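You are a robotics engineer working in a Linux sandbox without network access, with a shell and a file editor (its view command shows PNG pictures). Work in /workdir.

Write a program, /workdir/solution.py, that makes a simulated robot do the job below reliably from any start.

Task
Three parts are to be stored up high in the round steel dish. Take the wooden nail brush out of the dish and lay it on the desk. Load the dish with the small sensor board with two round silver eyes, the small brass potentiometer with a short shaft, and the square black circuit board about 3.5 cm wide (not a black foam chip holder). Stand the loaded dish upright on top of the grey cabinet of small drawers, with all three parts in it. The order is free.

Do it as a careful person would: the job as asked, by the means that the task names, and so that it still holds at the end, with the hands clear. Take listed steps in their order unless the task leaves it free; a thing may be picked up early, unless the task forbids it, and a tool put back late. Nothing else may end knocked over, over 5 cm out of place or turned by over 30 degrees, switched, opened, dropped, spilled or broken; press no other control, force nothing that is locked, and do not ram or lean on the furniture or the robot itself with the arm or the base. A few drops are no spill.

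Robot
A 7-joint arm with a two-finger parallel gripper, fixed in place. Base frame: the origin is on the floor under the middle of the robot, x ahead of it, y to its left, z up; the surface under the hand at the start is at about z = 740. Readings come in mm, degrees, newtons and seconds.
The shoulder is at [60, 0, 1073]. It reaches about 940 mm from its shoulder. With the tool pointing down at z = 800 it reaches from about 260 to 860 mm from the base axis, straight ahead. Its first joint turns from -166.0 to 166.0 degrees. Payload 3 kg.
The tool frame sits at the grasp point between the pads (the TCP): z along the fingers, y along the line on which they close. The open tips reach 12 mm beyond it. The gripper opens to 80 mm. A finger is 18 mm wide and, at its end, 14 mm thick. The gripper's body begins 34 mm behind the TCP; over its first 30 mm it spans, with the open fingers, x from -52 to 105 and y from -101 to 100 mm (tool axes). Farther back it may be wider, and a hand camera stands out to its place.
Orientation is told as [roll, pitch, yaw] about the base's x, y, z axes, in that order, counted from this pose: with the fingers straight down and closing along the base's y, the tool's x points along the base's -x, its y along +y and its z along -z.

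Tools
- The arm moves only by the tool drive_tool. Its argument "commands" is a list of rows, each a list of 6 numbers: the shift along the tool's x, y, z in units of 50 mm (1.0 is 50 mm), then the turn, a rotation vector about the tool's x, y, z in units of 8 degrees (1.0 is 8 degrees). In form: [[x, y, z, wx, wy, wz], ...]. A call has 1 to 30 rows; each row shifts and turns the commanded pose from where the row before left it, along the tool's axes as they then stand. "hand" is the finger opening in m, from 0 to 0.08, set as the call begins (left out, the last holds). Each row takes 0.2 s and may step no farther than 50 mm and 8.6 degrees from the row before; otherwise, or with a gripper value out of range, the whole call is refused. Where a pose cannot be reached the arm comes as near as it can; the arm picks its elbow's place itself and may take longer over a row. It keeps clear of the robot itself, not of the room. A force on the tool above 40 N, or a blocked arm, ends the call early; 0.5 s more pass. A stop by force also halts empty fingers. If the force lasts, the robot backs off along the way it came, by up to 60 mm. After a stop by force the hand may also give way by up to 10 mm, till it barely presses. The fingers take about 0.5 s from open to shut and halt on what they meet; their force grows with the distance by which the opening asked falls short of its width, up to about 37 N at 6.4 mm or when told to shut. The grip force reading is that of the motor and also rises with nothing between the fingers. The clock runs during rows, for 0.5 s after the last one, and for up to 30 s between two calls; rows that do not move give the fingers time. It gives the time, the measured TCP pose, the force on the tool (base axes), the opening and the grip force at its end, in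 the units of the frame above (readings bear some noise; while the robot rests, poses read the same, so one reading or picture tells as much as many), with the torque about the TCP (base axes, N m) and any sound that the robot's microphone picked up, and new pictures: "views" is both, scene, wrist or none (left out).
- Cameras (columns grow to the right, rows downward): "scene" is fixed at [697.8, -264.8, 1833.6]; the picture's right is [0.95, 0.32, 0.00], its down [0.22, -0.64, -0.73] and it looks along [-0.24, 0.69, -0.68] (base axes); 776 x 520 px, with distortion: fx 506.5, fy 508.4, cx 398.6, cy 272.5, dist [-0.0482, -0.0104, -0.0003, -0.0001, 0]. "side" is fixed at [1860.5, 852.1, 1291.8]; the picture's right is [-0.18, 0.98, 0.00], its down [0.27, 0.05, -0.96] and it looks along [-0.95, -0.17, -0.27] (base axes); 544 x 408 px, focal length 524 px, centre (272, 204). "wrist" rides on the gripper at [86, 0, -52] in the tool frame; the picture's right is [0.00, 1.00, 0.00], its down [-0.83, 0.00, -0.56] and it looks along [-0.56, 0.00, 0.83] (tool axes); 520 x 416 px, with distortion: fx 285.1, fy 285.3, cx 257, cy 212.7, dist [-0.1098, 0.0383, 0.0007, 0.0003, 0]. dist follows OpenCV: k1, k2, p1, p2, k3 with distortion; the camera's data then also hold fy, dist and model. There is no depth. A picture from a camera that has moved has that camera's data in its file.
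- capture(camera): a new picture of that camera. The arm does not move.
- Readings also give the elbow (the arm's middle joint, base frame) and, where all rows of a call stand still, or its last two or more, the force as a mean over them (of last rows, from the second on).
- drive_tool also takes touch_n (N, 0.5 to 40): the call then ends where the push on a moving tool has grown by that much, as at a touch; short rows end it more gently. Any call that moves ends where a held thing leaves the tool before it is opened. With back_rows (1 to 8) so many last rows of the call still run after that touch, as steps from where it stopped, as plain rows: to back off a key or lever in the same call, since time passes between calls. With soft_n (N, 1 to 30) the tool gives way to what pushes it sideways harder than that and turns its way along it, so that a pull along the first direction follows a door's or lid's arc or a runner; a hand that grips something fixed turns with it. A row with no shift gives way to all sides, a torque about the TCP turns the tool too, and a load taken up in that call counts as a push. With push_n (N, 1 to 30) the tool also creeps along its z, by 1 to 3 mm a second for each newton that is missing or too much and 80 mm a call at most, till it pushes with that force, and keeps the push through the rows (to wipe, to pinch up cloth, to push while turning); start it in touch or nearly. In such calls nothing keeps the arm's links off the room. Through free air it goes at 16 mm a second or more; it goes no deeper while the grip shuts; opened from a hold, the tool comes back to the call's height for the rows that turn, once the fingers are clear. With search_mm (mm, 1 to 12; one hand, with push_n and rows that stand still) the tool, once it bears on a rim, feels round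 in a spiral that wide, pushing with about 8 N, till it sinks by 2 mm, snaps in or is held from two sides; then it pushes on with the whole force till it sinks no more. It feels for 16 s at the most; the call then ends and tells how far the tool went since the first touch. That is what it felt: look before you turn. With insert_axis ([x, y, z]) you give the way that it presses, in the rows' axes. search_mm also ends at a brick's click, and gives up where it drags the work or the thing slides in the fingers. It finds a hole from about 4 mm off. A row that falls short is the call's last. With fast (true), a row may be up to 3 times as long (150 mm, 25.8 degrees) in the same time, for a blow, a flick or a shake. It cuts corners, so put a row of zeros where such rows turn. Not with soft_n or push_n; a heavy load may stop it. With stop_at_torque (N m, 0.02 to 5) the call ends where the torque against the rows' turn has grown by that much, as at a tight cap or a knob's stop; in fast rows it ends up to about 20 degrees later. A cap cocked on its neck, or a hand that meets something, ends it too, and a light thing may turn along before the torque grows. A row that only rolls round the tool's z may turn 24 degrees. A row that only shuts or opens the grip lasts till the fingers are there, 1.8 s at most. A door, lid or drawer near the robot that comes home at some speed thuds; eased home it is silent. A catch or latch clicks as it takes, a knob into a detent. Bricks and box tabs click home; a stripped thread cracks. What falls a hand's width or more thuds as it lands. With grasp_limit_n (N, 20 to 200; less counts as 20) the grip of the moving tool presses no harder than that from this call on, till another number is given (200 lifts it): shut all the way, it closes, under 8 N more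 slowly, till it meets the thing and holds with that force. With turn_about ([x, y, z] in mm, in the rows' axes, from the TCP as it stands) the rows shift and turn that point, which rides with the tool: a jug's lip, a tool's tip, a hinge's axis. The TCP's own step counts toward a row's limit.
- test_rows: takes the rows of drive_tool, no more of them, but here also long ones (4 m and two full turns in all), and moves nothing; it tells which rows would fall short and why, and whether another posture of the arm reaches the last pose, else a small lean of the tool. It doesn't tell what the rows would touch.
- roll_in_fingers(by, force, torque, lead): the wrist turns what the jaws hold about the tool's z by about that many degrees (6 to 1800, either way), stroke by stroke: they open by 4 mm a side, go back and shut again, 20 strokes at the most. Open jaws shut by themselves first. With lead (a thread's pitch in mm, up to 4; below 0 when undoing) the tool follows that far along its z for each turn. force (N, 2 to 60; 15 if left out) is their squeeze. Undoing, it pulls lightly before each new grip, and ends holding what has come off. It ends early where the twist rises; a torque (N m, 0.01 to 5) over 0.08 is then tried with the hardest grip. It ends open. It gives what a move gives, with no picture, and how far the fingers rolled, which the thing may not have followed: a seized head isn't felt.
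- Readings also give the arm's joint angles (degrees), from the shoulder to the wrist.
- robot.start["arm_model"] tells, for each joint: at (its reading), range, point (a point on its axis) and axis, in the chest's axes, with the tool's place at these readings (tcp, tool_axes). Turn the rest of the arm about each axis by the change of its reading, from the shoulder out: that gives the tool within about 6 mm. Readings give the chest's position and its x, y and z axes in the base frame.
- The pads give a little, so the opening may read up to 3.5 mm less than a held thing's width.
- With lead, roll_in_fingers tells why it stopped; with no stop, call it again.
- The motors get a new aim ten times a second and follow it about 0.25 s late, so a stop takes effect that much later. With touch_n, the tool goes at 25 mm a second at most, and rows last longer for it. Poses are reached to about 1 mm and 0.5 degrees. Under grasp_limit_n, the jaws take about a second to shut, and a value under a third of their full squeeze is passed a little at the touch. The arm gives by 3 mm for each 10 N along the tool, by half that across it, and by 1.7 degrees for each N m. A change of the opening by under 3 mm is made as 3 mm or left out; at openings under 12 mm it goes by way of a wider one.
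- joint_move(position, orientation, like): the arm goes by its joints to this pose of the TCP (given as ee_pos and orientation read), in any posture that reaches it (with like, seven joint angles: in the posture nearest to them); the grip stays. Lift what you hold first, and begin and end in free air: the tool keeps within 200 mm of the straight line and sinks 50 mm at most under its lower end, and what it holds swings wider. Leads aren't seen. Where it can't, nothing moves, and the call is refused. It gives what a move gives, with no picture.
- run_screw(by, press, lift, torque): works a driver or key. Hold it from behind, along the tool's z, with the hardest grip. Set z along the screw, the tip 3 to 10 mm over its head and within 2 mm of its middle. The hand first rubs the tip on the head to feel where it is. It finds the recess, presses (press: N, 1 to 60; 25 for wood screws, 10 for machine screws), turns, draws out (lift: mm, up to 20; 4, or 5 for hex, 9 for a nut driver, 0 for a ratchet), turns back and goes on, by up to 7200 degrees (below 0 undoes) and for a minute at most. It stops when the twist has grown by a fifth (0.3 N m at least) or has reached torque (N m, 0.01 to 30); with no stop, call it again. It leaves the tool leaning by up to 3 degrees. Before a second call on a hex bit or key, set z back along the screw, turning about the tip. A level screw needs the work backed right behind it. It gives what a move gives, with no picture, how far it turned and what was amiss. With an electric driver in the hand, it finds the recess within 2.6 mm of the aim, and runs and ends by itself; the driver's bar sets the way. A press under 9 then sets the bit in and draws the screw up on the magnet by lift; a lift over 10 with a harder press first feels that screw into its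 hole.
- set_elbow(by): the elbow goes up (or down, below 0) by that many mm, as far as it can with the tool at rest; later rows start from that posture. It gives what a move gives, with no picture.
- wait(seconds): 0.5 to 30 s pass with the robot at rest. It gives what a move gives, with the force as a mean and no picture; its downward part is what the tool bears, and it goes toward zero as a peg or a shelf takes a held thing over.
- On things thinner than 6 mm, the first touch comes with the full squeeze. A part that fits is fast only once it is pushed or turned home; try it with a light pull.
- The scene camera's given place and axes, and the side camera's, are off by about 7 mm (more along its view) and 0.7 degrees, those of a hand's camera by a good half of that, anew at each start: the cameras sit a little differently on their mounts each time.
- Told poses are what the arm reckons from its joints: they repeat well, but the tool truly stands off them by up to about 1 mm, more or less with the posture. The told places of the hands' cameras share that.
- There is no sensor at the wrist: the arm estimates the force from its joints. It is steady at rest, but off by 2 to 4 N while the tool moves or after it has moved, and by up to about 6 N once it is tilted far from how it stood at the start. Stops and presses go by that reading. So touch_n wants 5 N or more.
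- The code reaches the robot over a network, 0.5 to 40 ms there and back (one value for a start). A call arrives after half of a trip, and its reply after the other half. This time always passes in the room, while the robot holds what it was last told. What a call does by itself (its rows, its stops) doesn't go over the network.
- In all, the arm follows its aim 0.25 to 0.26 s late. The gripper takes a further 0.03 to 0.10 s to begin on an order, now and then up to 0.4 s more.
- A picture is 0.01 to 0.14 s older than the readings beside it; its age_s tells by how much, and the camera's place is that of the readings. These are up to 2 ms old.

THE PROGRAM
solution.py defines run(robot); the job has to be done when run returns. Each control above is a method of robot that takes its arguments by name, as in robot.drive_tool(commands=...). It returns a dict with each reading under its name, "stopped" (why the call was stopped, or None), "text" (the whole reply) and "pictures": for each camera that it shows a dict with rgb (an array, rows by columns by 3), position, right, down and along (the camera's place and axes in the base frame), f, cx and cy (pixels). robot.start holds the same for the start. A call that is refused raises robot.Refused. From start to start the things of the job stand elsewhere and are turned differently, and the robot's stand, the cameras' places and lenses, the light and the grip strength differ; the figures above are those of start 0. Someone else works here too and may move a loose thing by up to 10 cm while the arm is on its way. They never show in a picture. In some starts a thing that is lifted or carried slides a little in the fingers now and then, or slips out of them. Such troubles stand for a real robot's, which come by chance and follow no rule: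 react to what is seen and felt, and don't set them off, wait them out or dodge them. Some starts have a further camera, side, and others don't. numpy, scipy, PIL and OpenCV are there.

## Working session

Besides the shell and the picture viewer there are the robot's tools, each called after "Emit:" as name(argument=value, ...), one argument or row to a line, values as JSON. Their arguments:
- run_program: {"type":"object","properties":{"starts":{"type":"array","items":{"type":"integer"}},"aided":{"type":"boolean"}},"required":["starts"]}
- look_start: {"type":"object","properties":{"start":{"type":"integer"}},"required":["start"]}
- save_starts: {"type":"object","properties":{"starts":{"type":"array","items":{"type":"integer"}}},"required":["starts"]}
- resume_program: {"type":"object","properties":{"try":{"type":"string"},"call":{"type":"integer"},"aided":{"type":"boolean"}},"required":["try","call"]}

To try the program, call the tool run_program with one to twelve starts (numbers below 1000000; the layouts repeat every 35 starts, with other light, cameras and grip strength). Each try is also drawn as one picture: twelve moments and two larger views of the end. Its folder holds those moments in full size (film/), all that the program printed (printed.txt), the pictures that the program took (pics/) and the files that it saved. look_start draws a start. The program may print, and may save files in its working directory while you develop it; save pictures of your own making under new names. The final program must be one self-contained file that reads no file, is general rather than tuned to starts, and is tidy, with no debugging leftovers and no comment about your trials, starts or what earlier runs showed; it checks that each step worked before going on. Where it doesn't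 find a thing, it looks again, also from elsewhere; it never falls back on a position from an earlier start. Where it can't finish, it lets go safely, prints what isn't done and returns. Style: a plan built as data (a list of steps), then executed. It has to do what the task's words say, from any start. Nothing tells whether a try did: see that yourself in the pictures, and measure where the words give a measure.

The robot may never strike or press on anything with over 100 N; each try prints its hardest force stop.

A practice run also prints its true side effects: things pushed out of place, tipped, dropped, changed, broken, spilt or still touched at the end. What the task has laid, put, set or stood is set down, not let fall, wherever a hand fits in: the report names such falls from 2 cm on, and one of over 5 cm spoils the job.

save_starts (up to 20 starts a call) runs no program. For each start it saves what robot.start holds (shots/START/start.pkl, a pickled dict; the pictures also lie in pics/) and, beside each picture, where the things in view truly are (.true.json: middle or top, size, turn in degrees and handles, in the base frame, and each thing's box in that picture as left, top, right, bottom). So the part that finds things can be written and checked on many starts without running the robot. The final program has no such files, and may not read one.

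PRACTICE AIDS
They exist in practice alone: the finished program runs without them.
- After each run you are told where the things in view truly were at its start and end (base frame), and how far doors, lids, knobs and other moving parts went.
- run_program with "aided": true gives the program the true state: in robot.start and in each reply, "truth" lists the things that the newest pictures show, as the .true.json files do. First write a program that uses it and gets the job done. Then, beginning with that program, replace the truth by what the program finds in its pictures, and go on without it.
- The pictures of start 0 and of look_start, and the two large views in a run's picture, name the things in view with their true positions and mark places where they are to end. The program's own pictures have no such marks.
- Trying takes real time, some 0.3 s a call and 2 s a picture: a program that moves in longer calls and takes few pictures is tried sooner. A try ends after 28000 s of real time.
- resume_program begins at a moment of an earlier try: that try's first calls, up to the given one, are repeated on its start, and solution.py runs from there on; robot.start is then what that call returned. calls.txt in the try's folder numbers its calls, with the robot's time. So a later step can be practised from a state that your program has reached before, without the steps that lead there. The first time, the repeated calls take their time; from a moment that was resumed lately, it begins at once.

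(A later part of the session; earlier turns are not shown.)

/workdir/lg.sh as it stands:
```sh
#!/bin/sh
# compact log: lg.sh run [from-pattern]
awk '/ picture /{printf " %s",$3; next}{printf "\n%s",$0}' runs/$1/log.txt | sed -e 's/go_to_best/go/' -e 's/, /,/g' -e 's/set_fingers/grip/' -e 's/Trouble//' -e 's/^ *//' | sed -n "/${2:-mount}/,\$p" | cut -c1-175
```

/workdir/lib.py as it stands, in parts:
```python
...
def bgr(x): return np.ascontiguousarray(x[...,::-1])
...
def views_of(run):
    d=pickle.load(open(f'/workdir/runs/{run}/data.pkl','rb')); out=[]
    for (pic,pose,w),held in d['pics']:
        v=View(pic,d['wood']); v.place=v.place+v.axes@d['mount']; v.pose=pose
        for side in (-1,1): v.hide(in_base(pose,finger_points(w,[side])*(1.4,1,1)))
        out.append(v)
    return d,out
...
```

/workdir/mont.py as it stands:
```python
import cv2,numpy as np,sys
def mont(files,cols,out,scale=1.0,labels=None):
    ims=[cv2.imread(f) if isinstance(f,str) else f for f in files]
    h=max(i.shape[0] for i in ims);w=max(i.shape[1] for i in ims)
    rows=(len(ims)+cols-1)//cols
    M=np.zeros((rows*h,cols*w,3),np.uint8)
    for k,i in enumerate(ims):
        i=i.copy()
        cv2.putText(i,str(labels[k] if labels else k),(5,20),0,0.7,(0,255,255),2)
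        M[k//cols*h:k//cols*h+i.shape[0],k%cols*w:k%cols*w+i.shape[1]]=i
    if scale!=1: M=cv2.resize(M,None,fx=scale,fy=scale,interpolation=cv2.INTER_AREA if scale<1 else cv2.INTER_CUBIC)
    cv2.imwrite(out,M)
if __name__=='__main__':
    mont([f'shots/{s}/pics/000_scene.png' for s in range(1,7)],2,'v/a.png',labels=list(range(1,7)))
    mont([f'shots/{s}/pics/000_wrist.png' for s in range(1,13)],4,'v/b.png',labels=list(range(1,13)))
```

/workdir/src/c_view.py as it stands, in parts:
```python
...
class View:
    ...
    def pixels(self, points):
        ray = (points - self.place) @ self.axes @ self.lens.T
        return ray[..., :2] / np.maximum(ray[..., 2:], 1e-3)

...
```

Emit:
run_program(
  starts=[132,136,131,130,134],
)

```text
start 132: the program ran to its end; ended at 334 s after 208 calls; force stops 0; side effects: none; picture: runs/033_start132/film.png
truly, at the start (base frame, mm): nail brush middle [200.0, 390.0, 771.0], turned 0.0 degrees; electronics desk top [480.0, 500.0, 740.0], turned 0.0 degrees; distance sensor middle [546.0, 338.0, 747.0], turned -148.0 degrees; parts dish top [200.0, 390.0, 754.0], turned 0.0 degrees; brass potentiometer middle [358.0, 434.0, 748.0], turned -137.0 degrees; stepper driver board middle [465.0, 486.0, 744.0], turned -26.0 degrees; steel parts dish middle [200.0, 390.0, 761.0], turned 0.0 degrees; small parts cabinet top top [-10.0, 885.0, 1040.0], turned 0.0 degrees
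truly, at the end (base frame, mm): nail brush middle [698.0, 401.0, 757.0], turned 0.0 degrees; electronics desk top [480.0, 500.0, 740.0], turned 0.0 degrees; distance sensor middle [-20.0, 880.0, 1061.0], turned 110.0 degrees; parts dish top [-7.0, 882.0, 1054.0], turned -102.0 degrees; brass potentiometer middle [-12.0, 913.0, 1063.0], turned 2.0 degrees; stepper driver board middle [20.0, 884.0, 1058.0], turned -74.0 degrees; steel parts dish middle [-7.0, 882.0, 1061.0], turned -102.0 degrees; small parts cabinet top top [-10.0, 885.0, 1040.0], turned 0.0 degrees; black jumper cap middle [21.0, 873.0, 1061.0], turned -73.0 degrees; driver chip middle [13.0, 887.0, 1061.0], turned -74.0 degrees; brass potentiometer shaft middle [-2.0, 918.0, 1062.0], turned to 0.0 degrees (shut 0.0, open 300.0); brass spacer middle [-30.0, 830.0, 978.0], turned -6.0 degrees; trimmer middle [11.0, 832.0, 975.0], turned -10.0 degrees; top third small parts cabinet drawer middle [39.0, 880.0, 988.0], slid to 0.0 (shut 0.0, open 125.0); trimmer middle [38.0, 832.0, 975.0], turned 8.0 degrees; brass spacer middle [-58.0, 830.0, 978.0], turned 0.0 degrees
truly, parts that move: top second small parts cabinet drawer slides from 0 (shut) to 125 (open) mm: 0 at the start, 0 to 0 on the way, 0 at the end; top third small parts cabinet drawer slides from 0 (shut) to 125 (open) mm: 0 at the start, 0 to 0 on the way, 0 at the end; top left small parts cabinet drawer slides from 0 (shut) to 125 (open) mm: 0 at the start, 0 to 0 on the way, 0 at the end; second second small parts cabinet drawer slides from 0 (shut) to 125 (open) mm: 0 at the start, 0 to 0 on the way, 0 at the end; second third small parts cabinet drawer slides from 0 (shut) to 125 (open) mm: 0 at the start, 0 to 0 on the way, 0 at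 the end; top right small parts cabinet drawer slides from 0 (shut) to 125 (open) mm: 0 at the start, 0 to 0 on the way, 0 at the end; second left small parts cabinet drawer slides from 0 (shut) to 125 (open) mm: 0 at the start, 0 to 0 on the way, 0 at the end; supply power key slides from 0 (shut) to 2 (open) mm: -0 at the start, -0 to -0 on the way, -0 at the end
Trying to put the black board in the dish: it slipped out of the fingers.
Done: the brush lies on the desk and the loaded dish stands on the cabinet.

start 136: the program ran to its end; ended at 417 s after 254 calls; force stops 0; side effects: none; picture: runs/033_start136/film.png
truly, at the start (base frame, mm): nail brush middle [250.0, 390.0, 771.0], turned 0.0 degrees; electronics desk top [530.0, 500.0, 740.0], turned 0.0 degrees; distance sensor middle [628.0, 397.0, 747.0], turned 180.0 degrees; parts dish top [250.0, 390.0, 754.0], turned 0.0 degrees; brass potentiometer middle [549.0, 335.0, 748.0], turned 37.0 degrees; stepper driver board middle [733.0, 380.0, 744.0], turned -5.0 degrees; steel parts dish middle [250.0, 390.0, 761.0], turned 0.0 degrees; small parts cabinet top top [40.0, 885.0, 1040.0], turned 0.0 degrees
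truly, at the end (base frame, mm): nail brush middle [433.0, 358.0, 757.0], turned 0.0 degrees; electronics desk top [530.0, 500.0, 740.0], turned 0.0 degrees; distance sensor middle [59.0, 880.0, 1061.0], turned -78.0 degrees; parts dish top [41.0, 881.0, 1054.0], turned 139.0 degrees; brass potentiometer middle [23.0, 902.0, 1062.0], turned 18.0 degrees; stepper driver board middle [14.0, 862.0, 1059.0], turned -65.0 degrees; steel parts dish middle [41.0, 881.0, 1061.0], turned 139.0 degrees; small parts cabinet top top [40.0, 885.0, 1040.0], turned 0.0 degrees; brass potentiometer shaft middle [32.0, 909.0, 1062.0], turned to 0.0 degrees (shut 0.0, open 300.0); top second small parts cabinet drawer middle [-8.0, 880.0, 988.0], slid to 0.0 (shut 0.0, open 125.0); top third small parts cabinet drawer middle [89.0, 880.0, 988.0], slid to 0.0 (shut 0.0, open 125.0); top left small parts cabinet drawer middle [-105.0, 880.0, 988.0], slid to 0.0 (shut 0.0, open 125.0); top right small parts cabinet drawer middle [186.0, 880.0, 988.0], slid to 0.0 (shut 0.0, open 125.0); second second small parts cabinet drawer middle [-8.0, 880.0, 915.0], slid to 0.0 (shut 0.0, open 125.0); second third small parts cabinet drawer middle [89.0, 880.0, 915.0], slid to 0.0 (shut 0.0, open 125.0); second left small parts cabinet drawer middle [-105.0, 880.0, 915.0], slid to 0.0 (shut 0.0, open 125.0)
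truly, parts that move: top second small parts cabinet drawer slides from 0 (shut) to 125 (open) mm: 0 at the start, 0 to 0 on the way, 0 at the end; top left small parts cabinet drawer slides from 0 (shut) to 125 (open) mm: 0 at the start, 0 to 0 on the way, 0 at the end; top third small parts cabinet drawer slides from 0 (shut) to 125 (open) mm: 0 at the start, 0 to 0 on the way, 0 at the end; top right small parts cabinet drawer slides from 0 (shut) to 125 (open) mm: 0 at the start, 0 to 0 on the way, 0 at the end; second right small parts cabinet drawer slides from 0 (shut) to 125 (open) mm: 0 at the start, 0 to 0 on the way, 0 at the end; supply power key slides from 0 (shut) to 2 (open) mm: -0 at the start, -0 to -0 on the way, -0 at the end; voltage dial turns from 0 (shut) to 270 (open) degrees: 0 at the start, 0 to 0 on the way, 0 at the end; fan rotor turns from 0 (shut) to 360 (open) degrees: 0 at the start, 0 to 0 on the way, 0 at the end
Trying to put the black board in the dish: it slipped out of the fingers.
Trying to put the black board in the dish: it slipped out of the fingers.
Trying to put the black board in the dish: it slipped out of the fingers.
Trying to put the black board in the dish: the hand met something over the black board.
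Done: the brush lies on the desk and the loaded dish stands on the cabinet.

start 131: the program ran to its end; ended at 309 s after 191 calls; force stops 0; side effects: none; picture: runs/033_start131/film.png
truly, at the start (base frame, mm): nail brush middle [170.0, -382.0, 771.0], turned -135.0 degrees; electronics desk top [50.0, -658.0, 740.0], turned -135.0 degrees; distance sensor middle [94.0, -575.0, 747.0], turned 41.0 degrees; parts dish top [170.0, -382.0, 754.0], turned -135.0 degrees; brass potentiometer middle [-14.0, -417.0, 748.0], turned -146.0 degrees; stepper driver board middle [-10.0, -568.0, 744.0], turned 104.0 degrees; steel parts dish middle [170.0, -382.0, 761.0], turned -135.0 degrees; small parts cabinet top top [668.0, -583.0, 1040.0], turned -135.0 degrees
truly, at the end (base frame, mm): nail brush middle [-114.0, -655.0, 757.0], turned -135.0 degrees; electronics desk top [50.0, -658.0, 740.0], turned -135.0 degrees; distance sensor middle [673.0, -560.0, 1061.0], turned -23.0 degrees; parts dish top [669.0, -577.0, 1054.0], turned 160.0 degrees; brass potentiometer middle [694.0, -595.0, 1063.0], turned -129.0 degrees; stepper driver board middle [650.0, -592.0, 1058.0], turned 36.0 degrees; steel parts dish middle [669.0, -577.0, 1061.0], turned 160.0 degrees; small parts cabinet top top [668.0, -583.0, 1040.0], turned -135.0 degrees; driver chip middle [650.0, -599.0, 1061.0], turned 36.0 degrees; brass potentiometer shaft middle [690.0, -606.0, 1062.0], turned to 0.7 degrees (shut 0.0, open 300.0); brass spacer middle [644.0, -529.0, 978.0], turned -141.0 degrees; brass spacer middle [663.0, -510.0, 978.0], turned -135.0 degrees; top second small parts cabinet drawer middle [699.0, -545.0, 988.0], slid to 0.0 (shut 0.0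, open 125.0); brass spacer middle [683.0, -490.0, 978.0], turned -135.0 degrees; trimmer middle [616.0, -561.0, 975.0], turned -145.0 degrees; spare relay middle [713.0, -462.0, 978.0], turned -141.0 degrees
truly, parts that move: top second small parts cabinet drawer slides from 0 (shut) to 125 (open) mm: 0 at the start, 0 to 0 on the way, 0 at the end; top left small parts cabinet drawer slides from 0 (shut) to 125 (open) mm: 0 at the start, 0 to 0 on the way, 0 at the end; top third small parts cabinet drawer slides from 0 (shut) to 125 (open) mm: 0 at the start, 0 to 0 on the way, 0 at the end; top right small parts cabinet drawer slides from 0 (shut) to 125 (open) mm: 0 at the start, 0 to 0 on the way, 0 at the end; second right small parts cabinet drawer slides from 0 (shut) to 125 (open) mm: 0 at the start, 0 to 0 on the way, 0 at the end; second third small parts cabinet drawer slides from 0 (shut) to 125 (open) mm: 0 at the start, 0 to 0 on the way, 0 at the end; supply power key slides from 0 (shut) to 2 (open) mm: -0 at the start, -0 to -0 on the way, -0 at the end; fan rotor turns from 0 (shut) to 360 (open) degrees: 0 at the start, 0 to 0 on the way, 0 at the end
Done: the brush lies on the desk and the loaded dish stands on the cabinet.

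start 130: the program ran to its end; ended at 343 s after 213 calls; force stops 0; side effects: none; picture: runs/033_start130/film.png
truly, at the start (base frame, mm): nail brush middle [250.0, 390.0, 771.0], turned 0.0 degrees; electronics desk top [530.0, 500.0, 740.0], turned 0.0 degrees; distance sensor middle [474.0, 320.0, 747.0], turned -90.0 degrees; parts dish top [250.0, 390.0, 754.0], turned 0.0 degrees; brass potentiometer middle [358.0, 345.0, 748.0], turned -121.0 degrees; stepper driver board middle [508.0, 477.0, 744.0], turned 124.0 degrees; steel parts dish middle [250.0, 390.0, 761.0], turned 0.0 degrees; small parts cabinet top top [40.0, 885.0, 1040.0], turned 0.0 degrees; spare relay middle [-77.0, 831.0, 978.0], turned -6.0 degrees; brass spacer middle [-36.0, 830.0, 978.0], turned 0.0 degrees; spare relay middle [-106.0, 831.0, 978.0], turned 7.0 degrees; spare relay middle [-133.0, 831.0, 978.0], turned -1.0 degrees; trimmer middle [61.0, 832.0, 975.0], turned -10.0 degrees
truly, at the end (base frame, mm): nail brush middle [602.0, 378.0, 757.0], turned 0.0 degrees; electronics desk top [530.0, 500.0, 740.0], turned 0.0 degrees; distance sensor middle [64.0, 870.0, 1061.0], turned 87.0 degrees; parts dish top [35.0, 874.0, 1054.0], turned 174.0 degrees; brass potentiometer middle [30.0, 847.0, 1062.0], turned 153.0 degrees; stepper driver board middle [11.0, 880.0, 1059.0], turned -3.0 degrees; steel parts dish middle [35.0, 874.0, 1061.0], turned 174.0 degrees; small parts cabinet top top [40.0, 885.0, 1040.0], turned 0.0 degrees; brass potentiometer shaft middle [19.0, 848.0, 1062.0], turned to 0.0 degrees (shut 0.0, open 300.0); brass spacer middle [20.0, 830.0, 978.0], turned -6.0 degrees; trimmer middle [61.0, 832.0, 975.0], turned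 -10.0 degrees; brass spacer middle [-8.0, 830.0, 978.0], turned 0.0 degrees; trimmer middle [88.0, 832.0, 975.0], turned 8.0 degrees; top second small parts cabinet drawer middle [-8.0, 880.0, 988.0], slid to 0.0 (shut 0.0, open 125.0); top third small parts cabinet drawer middle [89.0, 880.0, 988.0], slid to 0.0 (shut 0.0, open 125.0); brass spacer middle [-36.0, 830.0, 978.0], turned 0.0 degrees
truly, parts that move: top left small parts cabinet drawer slides from 0 (shut) to 125 (open) mm: 0 at the start, 0 to 0 on the way, 0 at the end; top second small parts cabinet drawer slides from 0 (shut) to 125 (open) mm: 0 at the start, 0 to 0 on the way, 0 at the end; top right small parts cabinet drawer slides from 0 (shut) to 125 (open) mm: 0 at the start, 0 to 0 on the way, 0 at the end; top third small parts cabinet drawer slides from 0 (shut) to 125 (open) mm: 0 at the start, 0 to 0 on the way, 0 at the end; second right small parts cabinet drawer slides from 0 (shut) to 125 (open) mm: 0 at the start, 0 to 0 on the way, 0 at the end; second third small parts cabinet drawer slides from 0 (shut) to 125 (open) mm: 0 at the start, 0 to 0 on the way, 0 at the end; voltage dial turns from 0 (shut) to 270 (open) degrees: 0 at the start, 0 to 0 on the way, 0 at the end; supply power key slides from 0 (shut) to 2 (open) mm: -0 at the start, -0 to -0 on the way, -0 at the end
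Trying to put the black board in the dish: it slipped out of the fingers.
Done: the brush lies on the desk and the loaded dish stands on the cabinet.

start 134: the program ran to its end; ended at 406 s after 258 calls; force stops 0; side effects: none; picture: runs/033_start134/film.png
truly, at the start (base frame, mm): nail brush middle [200.0, 390.0, 771.0], turned 0.0 degrees; electronics desk top [480.0, 500.0, 740.0], turned 0.0 degrees; distance sensor middle [585.0, 347.0, 747.0], turned 34.0 degrees; parts dish top [200.0, 390.0, 754.0], turned 0.0 degrees; brass potentiometer middle [370.0, 332.0, 748.0], turned 178.0 degrees; stepper driver board middle [620.0, 448.0, 744.0], turned -48.0 degrees; steel parts dish middle [200.0, 390.0, 761.0], turned 0.0 degrees; small parts cabinet top top [-10.0, 885.0, 1040.0], turned 0.0 degrees
truly, at the end (base frame, mm): nail brush middle [462.0, 398.0, 757.0], turned 0.0 degrees; electronics desk top [480.0, 500.0, 740.0], turned 0.0 degrees; distance sensor middle [-32.0, 867.0, 1061.0], turned 123.0 degrees; parts dish top [-7.0, 887.0, 1054.0], turned -117.0 degrees; brass potentiometer middle [26.0, 859.0, 1062.0], turned 62.0 degrees; stepper driver board middle [5.0, 899.0, 1059.0], turned -130.0 degrees; steel parts dish middle [-7.0, 887.0, 1061.0], turned -117.0 degrees; small parts cabinet top top [-10.0, 885.0, 1040.0], turned 0.0 degrees; brass potentiometer shaft middle [27.0, 871.0, 1062.0], turned to 0.0 degrees (shut 0.0, open 300.0); brass spacer middle [-30.0, 830.0, 978.0], turned -6.0 degrees; brass spacer middle [-58.0, 830.0, 978.0], turned 0.0 degrees; brass spacer middle [-86.0, 830.0, 978.0], turned 0.0 degrees; top second small parts cabinet drawer middle [-58.0, 880.0, 988.0],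 slid to 0.0 (shut 0.0, open 125.0); trimmer middle [11.0, 832.0, 975.0], turned -10.0 degrees; spare relay middle [-127.0, 831.0, 978.0], turned -6.0 degrees; top third small parts cabinet drawer middle [39.0, 880.0, 988.0], slid to 0.0 (shut 0.0, open 125.0)
truly, parts that move: top second small parts cabinet drawer slides from 0 (shut) to 125 (open) mm: 0 at the start, 0 to 0 on the way, 0 at the end; top third small parts cabinet drawer slides from 0 (shut) to 125 (open) mm: 0 at the start, 0 to 0 on the way, 0 at the end; top left small parts cabinet drawer slides from 0 (shut) to 125 (open) mm: 0 at the start, 0 to 0 on the way, 0 at the end; second second small parts cabinet drawer slides from 0 (shut) to 125 (open) mm: 0 at the start, 0 to 0 on the way, 0 at the end; second third small parts cabinet drawer slides from 0 (shut) to 125 (open) mm: 0 at the start, 0 to 0 on the way, 0 at the end; top right small parts cabinet drawer slides from 0 (shut) to 125 (open) mm: 0 at the start, 0 to 0 on the way, 0 at the end; second left small parts cabinet drawer slides from 0 (shut) to 125 (open) mm: 0 at the start, 0 to 0 on the way, 0 at the end; second right small parts cabinet drawer slides from 0 (shut) to 125 (open) mm: 0 at the start, 0 to 0 on the way, 0 at the end
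Trying to put the sensor board in the dish: it slipped out of the fingers.
Trying to put the black board in the dish: it slipped out of the fingers.
Trying to put the black board in the dish: it slipped out of the fingers.
Trying to put the black board in the dish: the black board is no longer where it was.
Done: the brush lies on the desk and the loaded dish stands on the cabinet.
```

```bash
cd /workdir && ./lg.sh 033_start132 "guesses black board" | head -24 | cut -c1-130; echo; ./lg.sh 033_start136 "guesses black board" | grep -v "route_to\|contents\|spot dish" | head -64 | cut -c1-130
```

```text
164.2 guesses black board [[466,486],[738,676],[698,676],[-34,622]]
168.7 go [431,541,872,0,24,122] cost 0.3 q [59,39,2,90,-24,65,-48] #20
168.7 spot black board ([466,485,740],154,0.89)
168.7 route_to via [[431,541,872],[473,478,872]]
176.0 go [473,478,805,0,0,139] cost 8.4 q [38,37,12,108,-12,36,-82]
177.2 grip 57 -> 56.8 #21
177.2 confirm black board [-0.7,1.3,0.0] ([465,486,740],154,0.84)
185.1 feel True at [473.6,480.2,752.8] aim [472.8,479.6,747.0] F [0.8,-0.9,0.6] w 56.8
186.5 grip 0 -> 32.8
188.1 route_to via [[452,455,862],[207,457,862]]
194.4 STOP drive_tool {} | stopped in row 7: the held thing left the tool; the commanded pose is now the measured one | heard: thu
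194.4 move RAISED ('it slipped out of the fingers') [318,471,862,0,0,129] [44,18,16,130,-9,33,-61] stopped in row 7: the held thin
194.4 go RAISED ('it slipped out of the fingers') [318,471,862,0,0,129] [44,18,16,130,-9,33,-61] stopped in row 7: the held thing 
199.1 go [266,524,874,0,24,134] cost 0.3 q [61,26,14,114,-32,58,-39] #22
199.1 spot black board ([336,472,740],134,0.9)
204.4 go [339,478,805,0,0,59] cost 5.6 q [53,27,6,126,-6,28,5]
205.8 grip 56 -> 55.6 #23
205.8 confirm black board [-0.7,0.0,0.0] ([335,472,740],134,0.89)
213.7 feel True at [338.0,477.7,752.2] aim [338.4,477.4,747.0] F [0.2,-0.9,0.7] w 55.6
215.0 grip 0 -> 30.8
216.6 route_to via [[338,477,831],[190,419,831]]
225.4 go [190,420,831,0,0,119] cost -1.1 q [48,12,23,148,-13,21,-36] #24
225.4 confirm dish [-2.0,2.0,0.0] ([199,392,740],-18,0.49)
232.6 feel True at [187.3,421.6,769.5] aim [187.7,421.2,754.3] F [0.0,-0.8,0.3] w 27.5

157.6 guesses black board [[744,676],[732,378],[14,620],[88,624]]
166.8 go [689,619,864,0,30,224] cost 3.0 q [35,72,19,47,-25,35,-170] #20
166.8 spot black board None
170.6 go [676,610,985,0,30,225] cost 1.0 q [41,53,6,60,-7,37,-177] #21
170.6 spot black board None
175.1 go [669,365,873,0,24,192] cost 0.6 q [44,36,-13,107,-6,15,-151] #22
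175.1 spot black board ([733,380,740],-5,0.89)
179.2 go [733,380,805,0,0,175] cost 0.0 q [32,62,-5,61,5,57,-148]
180.3 grip 50 -> 50.8 #23
180.3 confirm black board [0.7,-0.7,0.0] ([733,379,740],-5,0.85)
188.5 feel True at [732.9,379.6,751.7] aim [733.2,379.3,747.0] F [-0.3,-0.5,3.5] w 50.8
189.9 grip 0 -> 32.8
196.6 STOP drive_tool {} | stopped in row 3: the held thing left the tool; the commanded pose is now the measured one | 
196.6 move RAISED ('it slipped out of the fingers') [633,381,831,0,0,182] [36,42,-3,94,2,44,-150] stopped in row 3: the held thing
196.6 go RAISED ('it slipped out of the fingers') [633,381,831,0,0,182] [36,42,-3,94,2,44,-150] stopped in row 3: the held thing l
200.4 go [569,384,873,0,24,178] cost 0.3 q [59,28,-22,120,-21,17,-118] #24
200.4 spot black board ([664,370,740],0,0.9)
203.9 go [664,369,805,0,0,180] cost 0.0 q [32,48,-1,88,1,45,-149]
205.2 grip 50 -> 49.8 #25
205.2 confirm black board [-0.7,0.0,0.0] ([663,370,740],0,0.87)
213.0 feel True at [663.3,370.2,751.8] aim [663.0,369.5,747.0] F [-0.5,-0.9,2.5] w 49.8
214.4 grip 0 -> 32.8
220.1 STOP drive_tool {} | stopped in row 7: the held thing left the tool; the commanded pose is now the measured one | 
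220.1 move RAISED ('it slipped out of the fingers') [532,419,806,0,0,199] [37,36,5,108,-5,35,-154] stopped in row 7: the held thin
220.1 go RAISED ('it slipped out of the fingers') [532,419,806,0,0,199] [37,36,5,108,-5,35,-154] stopped in row 7: the held thing 
224.5 go [468,412,872,0,24,186] cost 0.4 q [66,21,-22,131,-36,14,-104] #26
224.5 spot black board ([563,411,740],15,0.91)
233.3 go [563,411,804,0,0,16] cost 0.0 q [50,40,-12,103,12,38,16]
234.6 grip 50 -> 49.8 #27
234.6 confirm black board [-2.0,-1.3,0.0] ([561,410,740],15,0.82)
242.7 feel True at [560.5,410.1,751.7] aim [561.3,409.8,747.0] F [-0.7,-0.5,2.2] w 49.8
244.2 grip 0 -> 32.8
252.9 STOP drive_tool {} | stopped in row 14: the held thing left the tool; the commanded pose is now the measured on | 
252.9 move RAISED ('it slipped out of the fingers') [313,425,830,0,0,48] [62,17,-2,138,1,24,10] stopped in row 14: the held thing 
252.9 go RAISED ('it slipped out of the fingers') [313,425,830,0,0,48] [62,17,-2,138,1,24,10] stopped in row 14: the held thing le
256.0 go [362,468,873,0,24,41] cost 0.3 q [57,29,-2,105,7,69,10] #28
256.0 spot black board ([372,396,740],96,0.84)
258.9 go [426,432,873,0,24,34] cost 0.3 q [52,31,-4,103,8,70,9] #29
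258.9 spot black board ([369,397,740],94,0.82)
263.8 go [368,397,805,0,0,4] cost 3.2 q [63,22,-10,136,10,22,41]
265.1 grip 48 -> 47.9 #30
265.1 confirm black board [8.0,1.3,0.0] ([377,398,740],93,0.64)
268.8 feel True at [377.3,398.3,785.7] aim [377.0,398.0,747.0] F [-1.2,0.1,1.0] w 47.9
272.5 go [385,397,872,0,18,-2] cost 1.7 q [54,18,-6,126,20,50,35] #31
272.5 spot black board ([374,397,740],184,0.7)
281.4 go [373,398,805,0,0,184] cost 4.2 q [31,24,18,135,-18,24,-119]
282.7 grip 57 -> 56.9 #32
282.7 confirm black board [-8.0,0.0,0.0] ([366,397,740],186,0.84)
290.5 feel True at [365.7,398.1,751.9] aim [365.7,397.3,747.0] F [-0.5,0.1,1.8] w 56.9
291.9 grip 0 -> 30.9
303.8 go [255,414,831,0,0,246] cost -1.2 q [50,13,14,145,-8,22,-175] #33
303.8 confirm dish [2.0,2.0,0.0] ([250,392,740],-19,0.58)
311.3 feel True at [257.5,416.4,766.1] aim [257.3,416.2,754.0] F [-0.8,0.7,2.4] w 30.9
313.5 grip 41 -> 40.7
317.4 go [266,428,986,0,-6,244] cost 0.2 q [46,-3,18,134,1,55,-180] #34
317.4 guesses potentiometer [[546,342],[782,526],[784,568],[866,526]]
322.9 go [495,343,873,0,18,179] cost 1.1 q [47,16,-9,134,-30,18,-113] #35
322.9 spot potentiometer ([549,340,740],307,0.75)
327.0 go [549,340,812,0,0,127] cost 0.0 q [38,31,-3,117,4,32,-95]
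328.1 grip 37 -> 36.8 #36
328.1 confirm potentiometer [-1.2,-0.6,0.0] ([548,339,740],307,0.7)
335.9 feel False at [548.2,338.9,754.7] aim [548.1,339.4,754.0] F [0.1,-1.1,1.7] w 36.8
337.3 grip 0 -> 21.2
352.7 go [282,384,833,0,0,-34] cost 6.7 q [91,12,-28,148,17,22,81] #37
```

```bash
cd /workdir && cat > t23.py <<'E'
from lib import *
d,vs=views_of('033_start136')
ims=[]
for k,p in ((29,(369,397)),(30,(377,398)),(31,(374,397)),(32,(366,397))):
    v=vs[k]; im=bgr(v.rgb); x,y=v.pixels(np.array([*p,744.])); cv2.circle(im,(int(x),int(y)),2,(0,0,255),-1); ims.append(im)
mont(ims,2,'v/a.png',1.3)
E
python3 t23.py; grep -n "nail brush" runs/033_start136/log.txt | tail -2
```

```text
37:  81.8 confirm nail brush [-0.8, 1.2, 0.0] ([248, 389, 754], 0, 0.4)
45: 109.2 confirm nail brush [-2.5, 0.0, 0.0] ([457, 400, 740], 0, 0.37)
```

View /workdir/v/a.png

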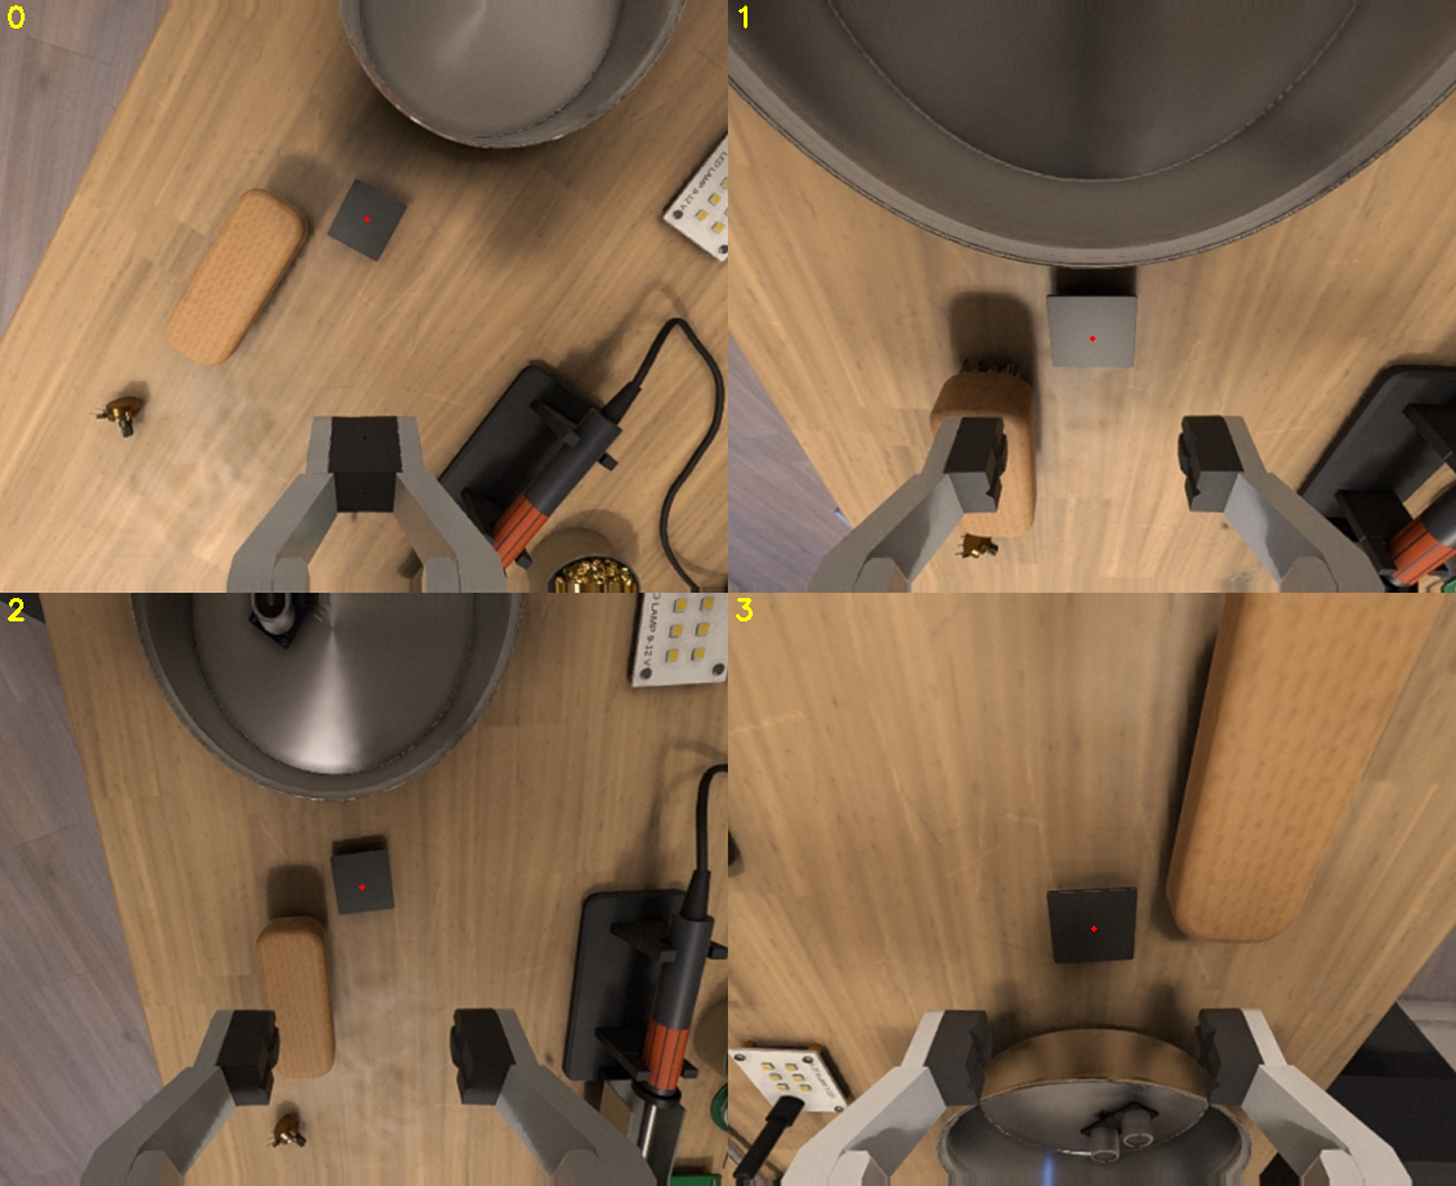

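```bash
cd /workdir && cat sab.py mks.sh mk.sh
```

```text
# ---- development only: mishaps of my own making, to exercise the recovery
_pick = Job.pick_up
_seen = set()
def _drop(job, thing, tilt, up=0):
    a = job.arm
    a.move(shifted(a.pose, up * UP) + [0, 0, 0, tilt[0], tilt[1], 0])
    a.set_fingers(OPEN if thing is not DISH else 30); a.move(shifted(a.pose, 30 * UP * (thing is DISH))); a.set_fingers(0)
    _say(job, 'SABOTAGE drop', thing.name, _r(a.pose))
    raise Trouble('dropped on purpose')
def _pick2(job, thing):
    rng = np.random.default_rng(int(abs(job.robot.start['ee_pos'][0]) * 10) + len(_seen))
    mode = MODES.get(thing.name) if thing not in _seen else None
    if mode == 'hang':
        top = Job.top_grasps
        def off(thing, s):
            p, o, c = top(thing, s); p[:, :3] += axes_of(p)[..., 0] * 30; return p, o, c
        Job.top_grasps = staticmethod(off)
    try: _pick(job, thing)
    finally:
        if mode == 'hang': Job.top_grasps = staticmethod(top)
    _seen.add(thing)
    if mode == 'hang':
        a = job.arm; w = a.width
        a.drive([Arm.REST] * 8, hand=(w + 0.6) / 1000); a.drive([Arm.REST] * 4, hand=0.0)
        job.load_points = job.load_points - [job.load_points[0, 0], 0, 0]
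        _say(job, 'SABOTAGE hang', a.width); job.picture()
    if mode == 'drop':
        _drop(job, thing, rng.uniform(-35, 35, 2) * (1, 0.3) if thing is not DISH else (0, 0), 10 if thing in PARTS else 0)
    if mode == 'away':
        job.carry_over(*job.free_places(), 60, 100); _drop(job, thing, (rng.choice([-40, 40]), 0))
Job.pick_up = _pick2
_set = Job.set_down
def _set2(job, pose, opening):
    if job.carried is DISH and MODES.get('dish') == 'shelf':
        MODES['dish'] = None
        job.arm.move(shifted(pose, 18 * UP)); _drop(job, DISH, (0, 0))
    _set(job, pose, opening)
Job.set_down = _set2
#!/bin/sh
cd /workdir; (cat src/[a-z]_*.py debug.py sab.py; echo "MODES = $1") > solution.py; python -c "import solution" && wc -l solution.py
#!/bin/sh
cd /workdir; cat src/[a-z]_*.py $1 > solution.py; python -c "import solution" && wc -l solution.py
```

```bash
cd /workdir && ./mks.sh "{'nail brush':'drop','sensor board':'drop','potentiometer':'drop','dish':'drop'}"
```

```text
1327 solution.py
```

Emit:
run_program(
  starts=[120,105,127,113],
)

```text
start 120: the program ran to its end; ended at 549 s after 338 calls; force stops 1, the hardest at 40 N; side effects: stepper driver board was let fall 4 cm into its place; picture: runs/034_start120/film.png
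truly, at the start (base frame, mm): nail brush middle [200.0, 390.0, 771.0], turned 0.0 degrees; electronics desk top [480.0, 500.0, 740.0], turned 0.0 degrees; distance sensor middle [612.0, 360.0, 747.0], turned -128.0 degrees; parts dish top [200.0, 390.0, 754.0], turned 0.0 degrees; brass potentiometer middle [485.0, 452.0, 748.0], turned 0.0 degrees; stepper driver board middle [675.0, 317.0, 744.0], turned 84.0 degrees; steel parts dish middle [200.0, 390.0, 761.0], turned 0.0 degrees; small parts cabinet top top [-10.0, 885.0, 1040.0], turned 0.0 degrees
truly, at the end (base frame, mm): nail brush middle [414.0, 375.0, 757.0], turned -21.0 degrees; electronics desk top [480.0, 500.0, 740.0], turned 0.0 degrees; distance sensor middle [215.0, 389.0, 761.0], turned 178.0 degrees; parts dish top [211.0, 402.0, 754.0], turned 0.0 degrees; brass potentiometer middle [485.0, 452.0, 748.0], turned 0.0 degrees; stepper driver board middle [271.0, 450.0, 745.0], turned 154.0 degrees; steel parts dish middle [211.0, 402.0, 761.0], turned 0.0 degrees; small parts cabinet top top [-10.0, 885.0, 1040.0], turned 0.0 degrees; LED lamp board middle [200.0, 555.0, 749.0], turned 0.0 degrees; supply lead plug middle [181.0, 563.0, 768.0], turned 0.0 degrees; soldering iron middle [414.0, 556.0, 780.0], turned 0.0 degrees; iron stand middle [428.0, 555.0, 763.0], turned 0.0 degrees; supply lead middle [210.0, 632.0, 760.0]; iron cord middle [325.0, 633.0, 751.0]; tin of brass wool middle [435.0, 640.0, 755.0], turned 0.0 degrees; voltage dial middle [288.0, 712.0, 786.0], turned to 0.0 degrees (shut 0.0, open 270.0)
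truly, parts that move: top second small parts cabinet drawer slides from 0 (shut) to 125 (open) mm: 0 at the start, 0 to 0 on the way, 0 at the end; top left small parts cabinet drawer slides from 0 (shut) to 125 (open) mm: 0 at the start, 0 to 0 on the way, 0 at the end; top third small parts cabinet drawer slides from 0 (shut) to 125 (open) mm: 0 at the start, 0 to 0 on the way, 0 at the end; second second small parts cabinet drawer slides from 0 (shut) to 125 (open) mm: 0 at the start, 0 to 0 on the way, 0 at the end; second left small parts cabinet drawer slides from 0 (shut) to 125 (open) mm: 0 at the start, 0 to 0 on the way, 0 at the end; second third small parts cabinet drawer slides from 0 (shut) to 125 (open) mm: 0 at the start, 0 to 0 on the way, 0 at the end; top right small parts cabinet drawer slides from 0 (shut) to 125 (open) mm: 0 at the start, 0 to 0 on the way, 0 at the end; second right small parts cabinet drawer slides from 0 (shut) to 125 (open) mm: 0 at the start, 0 to 0 on the way, 0 at the end
Trying to lay the nail brush on the desk: dropped on purpose.
Trying to lay the nail brush on the desk: it slipped out of the fingers.
Trying to lay the nail brush on the desk: the nail brush is no longer where it was.
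Trying to put the sensor board in the dish: dropped on purpose.
Trying to put the sensor board in the dish: it slipped out of the fingers.
Trying to put the black board in the dish: it slipped out of the fingers.
Trying to put the black board in the dish: the hand met something over the black board.
Trying to put the black board in the dish: the hand met something over the black board.
Trying to put the black board in the dish: the hand met something over the black board.
Trying to put the black board in the dish: the black board is no longer where it was.
Trying to put the black board in the dish: the hand met something over the black board.
Trying to put the black board in the dish: the hand met something over the black board.
Trying to put the black board in the dish: the hand met something over the black board.
Not done: put the black board in the dish; put the potentiometer in the dish; see that nothing is spilt; stand the dish on the cabinet; check the dish on the cabinet.

start 105: the program ran to its end; ended at 873 s after 670 calls; force stops 0; side effects: distance sensor was let fall 4 cm into its place; picture: runs/034_start105/film.png
truly, at the start (base frame, mm): nail brush middle [200.0, 390.0, 771.0], turned 0.0 degrees; electronics desk top [480.0, 500.0, 740.0], turned 0.0 degrees; distance sensor middle [290.0, 268.0, 747.0], turned 26.0 degrees; parts dish top [200.0, 390.0, 754.0], turned 0.0 degrees; brass potentiometer middle [575.0, 391.0, 748.0], turned -44.0 degrees; stepper driver board middle [607.0, 328.0, 744.0], turned 161.0 degrees; steel parts dish middle [200.0, 390.0, 761.0], turned 0.0 degrees; small parts cabinet top top [-10.0, 885.0, 1040.0], turned 0.0 degrees
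truly, at the end (base frame, mm): nail brush middle [433.0, 398.0, 757.0], turned 30.0 degrees; electronics desk top [480.0, 500.0, 740.0], turned 0.0 degrees; distance sensor middle [278.0, 263.0, 753.0], turned -94.0 degrees; parts dish top [200.0, 390.0, 754.0], turned 0.0 degrees; brass potentiometer middle [575.0, 391.0, 748.0], turned -44.0 degrees; stepper driver board middle [607.0, 328.0, 744.0], turned 161.0 degrees; steel parts dish middle [200.0, 390.0, 761.0], turned 0.0 degrees; small parts cabinet top top [-10.0, 885.0, 1040.0], turned 0.0 degrees; brass potentiometer shaft middle [586.0, 386.0, 748.0], turned to 0.0 degrees (shut 0.0, open 300.0); driver chip middle [613.0, 332.0, 747.0], turned 161.0 degrees; soldering iron middle [414.0, 556.0, 780.0], turned 0.0 degrees; green rechargeable cell middle [650.0, 546.0, 748.0], turned 0.0 degrees; orange rechargeable cell middle [650.0, 561.0, 748.0], turned 0.0 degrees; iron stand middle [428.0, 555.0, 763.0], turned 0.0 degrees; blue rechargeable cell middle [650.0, 576.0, 748.0], turned 0.0 degrees; cell tray middle [650.0, 570.0, 744.0], turned 0.0 degrees
truly, parts that move: top second small parts cabinet drawer slides from 0 (shut) to 125 (open) mm: 0 at the start, 0 to 0 on the way, 0 at the end; top left small parts cabinet drawer slides from 0 (shut) to 125 (open) mm: 0 at the start, 0 to 0 on the way, 0 at the end; top third small parts cabinet drawer slides from 0 (shut) to 125 (open) mm: 0 at the start, 0 to 0 on the way, 0 at the end; second second small parts cabinet drawer slides from 0 (shut) to 125 (open) mm: 0 at the start, 0 to 0 on the way, 0 at the end; second left small parts cabinet drawer slides from 0 (shut) to 125 (open) mm: 0 at the start, 0 to 0 on the way, 0 at the end; second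 third small parts cabinet drawer slides from 0 (shut) to 125 (open) mm: 0 at the start, 0 to 0 on the way, 0 at the end; top right small parts cabinet drawer slides from 0 (shut) to 125 (open) mm: 0 at the start, 0 to 0 on the way, 0 at the end; supply power key slides from 0 (shut) to 2 (open) mm: -0 at the start, -0 to -0 on the way, -0 at the end
Trying to lay the nail brush on the desk: dropped on purpose.
Trying to lay the nail brush on the desk: it slipped out of the fingers.
Trying to put the sensor board in the dish: dropped on purpose.
Trying to put the sensor board in the dish: the sensor board is not to be seen.
Trying to put the sensor board in the dish: the sensor board is not to be seen.
Trying to put the sensor board in the dish: the sensor board is not to be seen.
Trying to put the sensor board in the dish: the sensor board is not to be seen.
Trying to put the sensor board in the dish: the sensor board is not to be seen.
Trying to put the sensor board in the dish: the sensor board is not to be seen.
Trying to put the sensor board in the dish: the sensor board is not to be seen.
Not done: put the sensor board in the dish; put the black board in the dish; put the potentiometer in the dish; see that nothing is spilt; stand the dish on the cabinet; check the dish on the cabinet.

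start 127: the program ran to its end; ended at 1069 s after 816 calls; force stops 1, the hardest at 40 N; side effects: pot brass on the floor; picture: runs/034_start127/film.png
truly, at the start (base frame, mm): nail brush middle [200.0, 390.0, 771.0], turned 0.0 degrees; electronics desk top [480.0, 500.0, 740.0], turned 0.0 degrees; distance sensor middle [550.0, 326.0, 747.0], turned -59.0 degrees; parts dish top [200.0, 390.0, 754.0], turned 0.0 degrees; brass potentiometer middle [405.0, 278.0, 748.0], turned 165.0 degrees; stepper driver board middle [497.0, 440.0, 744.0], turned -34.0 degrees; steel parts dish middle [200.0, 390.0, 761.0], turned 0.0 degrees; small parts cabinet top top [-10.0, 885.0, 1040.0], turned 0.0 degrees
truly, at the end (base frame, mm): nail brush middle [675.0, 401.0, 757.0], turned 17.0 degrees; electronics desk top [480.0, 500.0, 740.0], turned 0.0 degrees; distance sensor middle [233.0, 391.0, 761.0], turned -82.0 degrees; parts dish top [200.0, 390.0, 754.0], turned 0.0 degrees; brass potentiometer middle [105.0, 243.0, 7.0], turned -128.0 degrees; stepper driver board middle [177.0, 406.0, 758.0], turned -35.0 degrees; steel parts dish middle [200.0, 390.0, 761.0], turned 0.0 degrees; small parts cabinet top top [-10.0, 885.0, 1040.0], turned 0.0 degrees; tin of brass wool middle [435.0, 640.0, 755.0], turned 0.0 degrees; soldering iron middle [404.0, 555.0, 780.0], turned 1.0 degrees; reel of solder middle [500.0, 657.0, 755.0], turned -120.0 degrees; iron stand middle [418.0, 555.0, 763.0], turned 2.0 degrees; heat dial middle [432.0, 727.0, 775.0], turned to 0.0 degrees (shut 0.0, open 270.0); iron cord middle [323.0, 632.0, 750.0]; blinker kit board middle [585.0, 620.0, 746.0], turned 0.0 degrees; fan power key middle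 [518.0, 760.0, 755.0], slid to -0.0 (shut 0.0, open 2.0)
truly, parts that move: top left small parts cabinet drawer slides from 0 (shut) to 125 (open) mm: 0 at the start, 0 to 0 on the way, 0 at the end; top second small parts cabinet drawer slides from 0 (shut) to 125 (open) mm: 0 at the start, 0 to 0 on the way, 0 at the end; second left small parts cabinet drawer slides from 0 (shut) to 125 (open) mm: 0 at the start, 0 to 0 on the way, 0 at the end; top third small parts cabinet drawer slides from 0 (shut) to 125 (open) mm: 0 at the start, 0 to 0 on the way, 0 at the end; second second small parts cabinet drawer slides from 0 (shut) to 125 (open) mm: 0 at the start, 0 to 0 on the way, 0 at the end; second third small parts cabinet drawer slides from 0 (shut) to 125 (open) mm: 0 at the start, 0 to 0 on the way, 0 at the end; third left small parts cabinet drawer slides from 0 (shut) to 125 (open) mm: 0 at the start, 0 to 0 on the way, 0 at the end; third second small parts cabinet drawer slides from 0 (shut) to 125 (open) mm: 0 at the start, 0 to 0 on the way, 0 at the end
Trying to lay the nail brush on the desk: dropped on purpose.
Trying to put the sensor board in the dish: dropped on purpose.
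Trying to put the potentiometer in the dish: dropped on purpose.
Trying to put the potentiometer in the dish: the arm met something on its way.
Trying to put the potentiometer in the dish: the potentiometer is not to be seen.
Trying to put the potentiometer in the dish: the potentiometer is not to be seen.
Trying to put the potentiometer in the dish: the potentiometer is not to be seen.
Trying to put the potentiometer in the dish: the potentiometer is not to be seen.
Trying to put the potentiometer in the dish: the potentiometer is not to be seen.
Trying to put the potentiometer in the dish: the fingers missed the potentiometer.
Not done: put the potentiometer in the dish; see that nothing is spilt; stand the dish on the cabinet; check the dish on the cabinet.

start 113: the program ran to its end; ended at 635 s after 422 calls; force stops 0; side effects: none; picture: runs/034_start113/film.png
truly, at the start (base frame, mm): nail brush middle [340.0, -200.0, 771.0], turned -90.0 degrees; electronics desk top [450.0, -480.0, 740.0], turned -90.0 degrees; distance sensor middle [430.0, -499.0, 747.0], turned 36.0 degrees; parts dish top [340.0, -200.0, 754.0], turned -90.0 degrees; brass potentiometer middle [483.0, -549.0, 748.0], turned 94.0 degrees; stepper driver board middle [238.0, -639.0, 744.0], turned -113.0 degrees; steel parts dish middle [340.0, -200.0, 761.0], turned -90.0 degrees; small parts cabinet top top [835.0, 10.0, 1040.0], turned -90.0 degrees; trimmer middle [782.0, -67.0, 975.0], turned -93.0 degrees; top right small parts cabinet drawer middle [830.0, -136.0, 988.0], slid to 0.0 (shut 0.0, open 125.0)
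truly, at the end (base frame, mm): nail brush middle [316.0, -418.0, 757.0], turned -94.0 degrees; electronics desk top [450.0, -480.0, 740.0], turned -90.0 degrees; distance sensor middle [817.0, 20.0, 1061.0], turned 70.0 degrees; parts dish top [831.0, 8.0, 1054.0], turned -166.0 degrees; brass potentiometer middle [855.0, -12.0, 1063.0], turned -77.0 degrees; stepper driver board middle [854.0, 13.0, 1058.0], turned -172.0 degrees; steel parts dish middle [831.0, 8.0, 1061.0], turned -166.0 degrees; small parts cabinet top top [835.0, 10.0, 1040.0], turned -90.0 degrees; black jumper cap middle [842.0, 14.0, 1061.0], turned -172.0 degrees; driver chip middle [858.0, 20.0, 1061.0], turned -172.0 degrees; brass potentiometer shaft middle [853.0, -24.0, 1062.0], turned to 0.1 degrees (shut 0.0, open 300.0); top second small parts cabinet drawer middle [830.0, 58.0, 988.0], slid to 0.0 (shut 0.0, open 125.0); top third small parts cabinet drawer middle [830.0, -39.0, 988.0], slid to 0.0 (shut 0.0, open 125.0); top left small parts cabinet drawer middle [830.0, 155.0, 988.0], slid to 0.0 (shut 0.0, open 125.0); top right small parts cabinet drawer middle [830.0, -136.0, 988.0], slid to 0.0 (shut 0.0, open 125.0); second second small parts cabinet drawer middle [830.0, 58.0, 915.0], slid to 0.0 (shut 0.0, open 125.0)
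truly, parts that move: top right small parts cabinet drawer slides from 0 (shut) to 125 (open) mm: 0 at the start, 0 to 0 on the way, 0 at the end; top second small parts cabinet drawer slides from 0 (shut) to 125 (open) mm: 0 at the start, 0 to 0 on the way, 0 at the end; top left small parts cabinet drawer slides from 0 (shut) to 125 (open) mm: 0 at the start, 0 to 0 on the way, 0 at the end; top third small parts cabinet drawer slides from 0 (shut) to 125 (open) mm: 0 at the start, 0 to 0 on the way, 0 at the end; second right small parts cabinet drawer slides from 0 (shut) to 125 (open) mm: 0 at the start, 0 to 0 on the way, 0 at the end; second third small parts cabinet drawer slides from 0 (shut) to 125 (open) mm: 0 at the start, 0 to 0 on the way, 0 at the end; fan rotor turns from 0 (shut) to 360 (open) degrees: 0 at the start, 0 to 0 on the way, 0 at the end; heat dial turns from 0 (shut) to 270 (open) degrees: 0 at the start, 0 to 0 on the way, 0 at the end
Trying to lay the nail brush on the desk: dropped on purpose.
Trying to put the sensor board in the dish: dropped on purpose.
Trying to put the potentiometer in the dish: dropped on purpose.
Trying to stand the dish on the cabinet: dropped on purpose.
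Done: the brush lies on the desk and the loaded dish stands on the cabinet.
```

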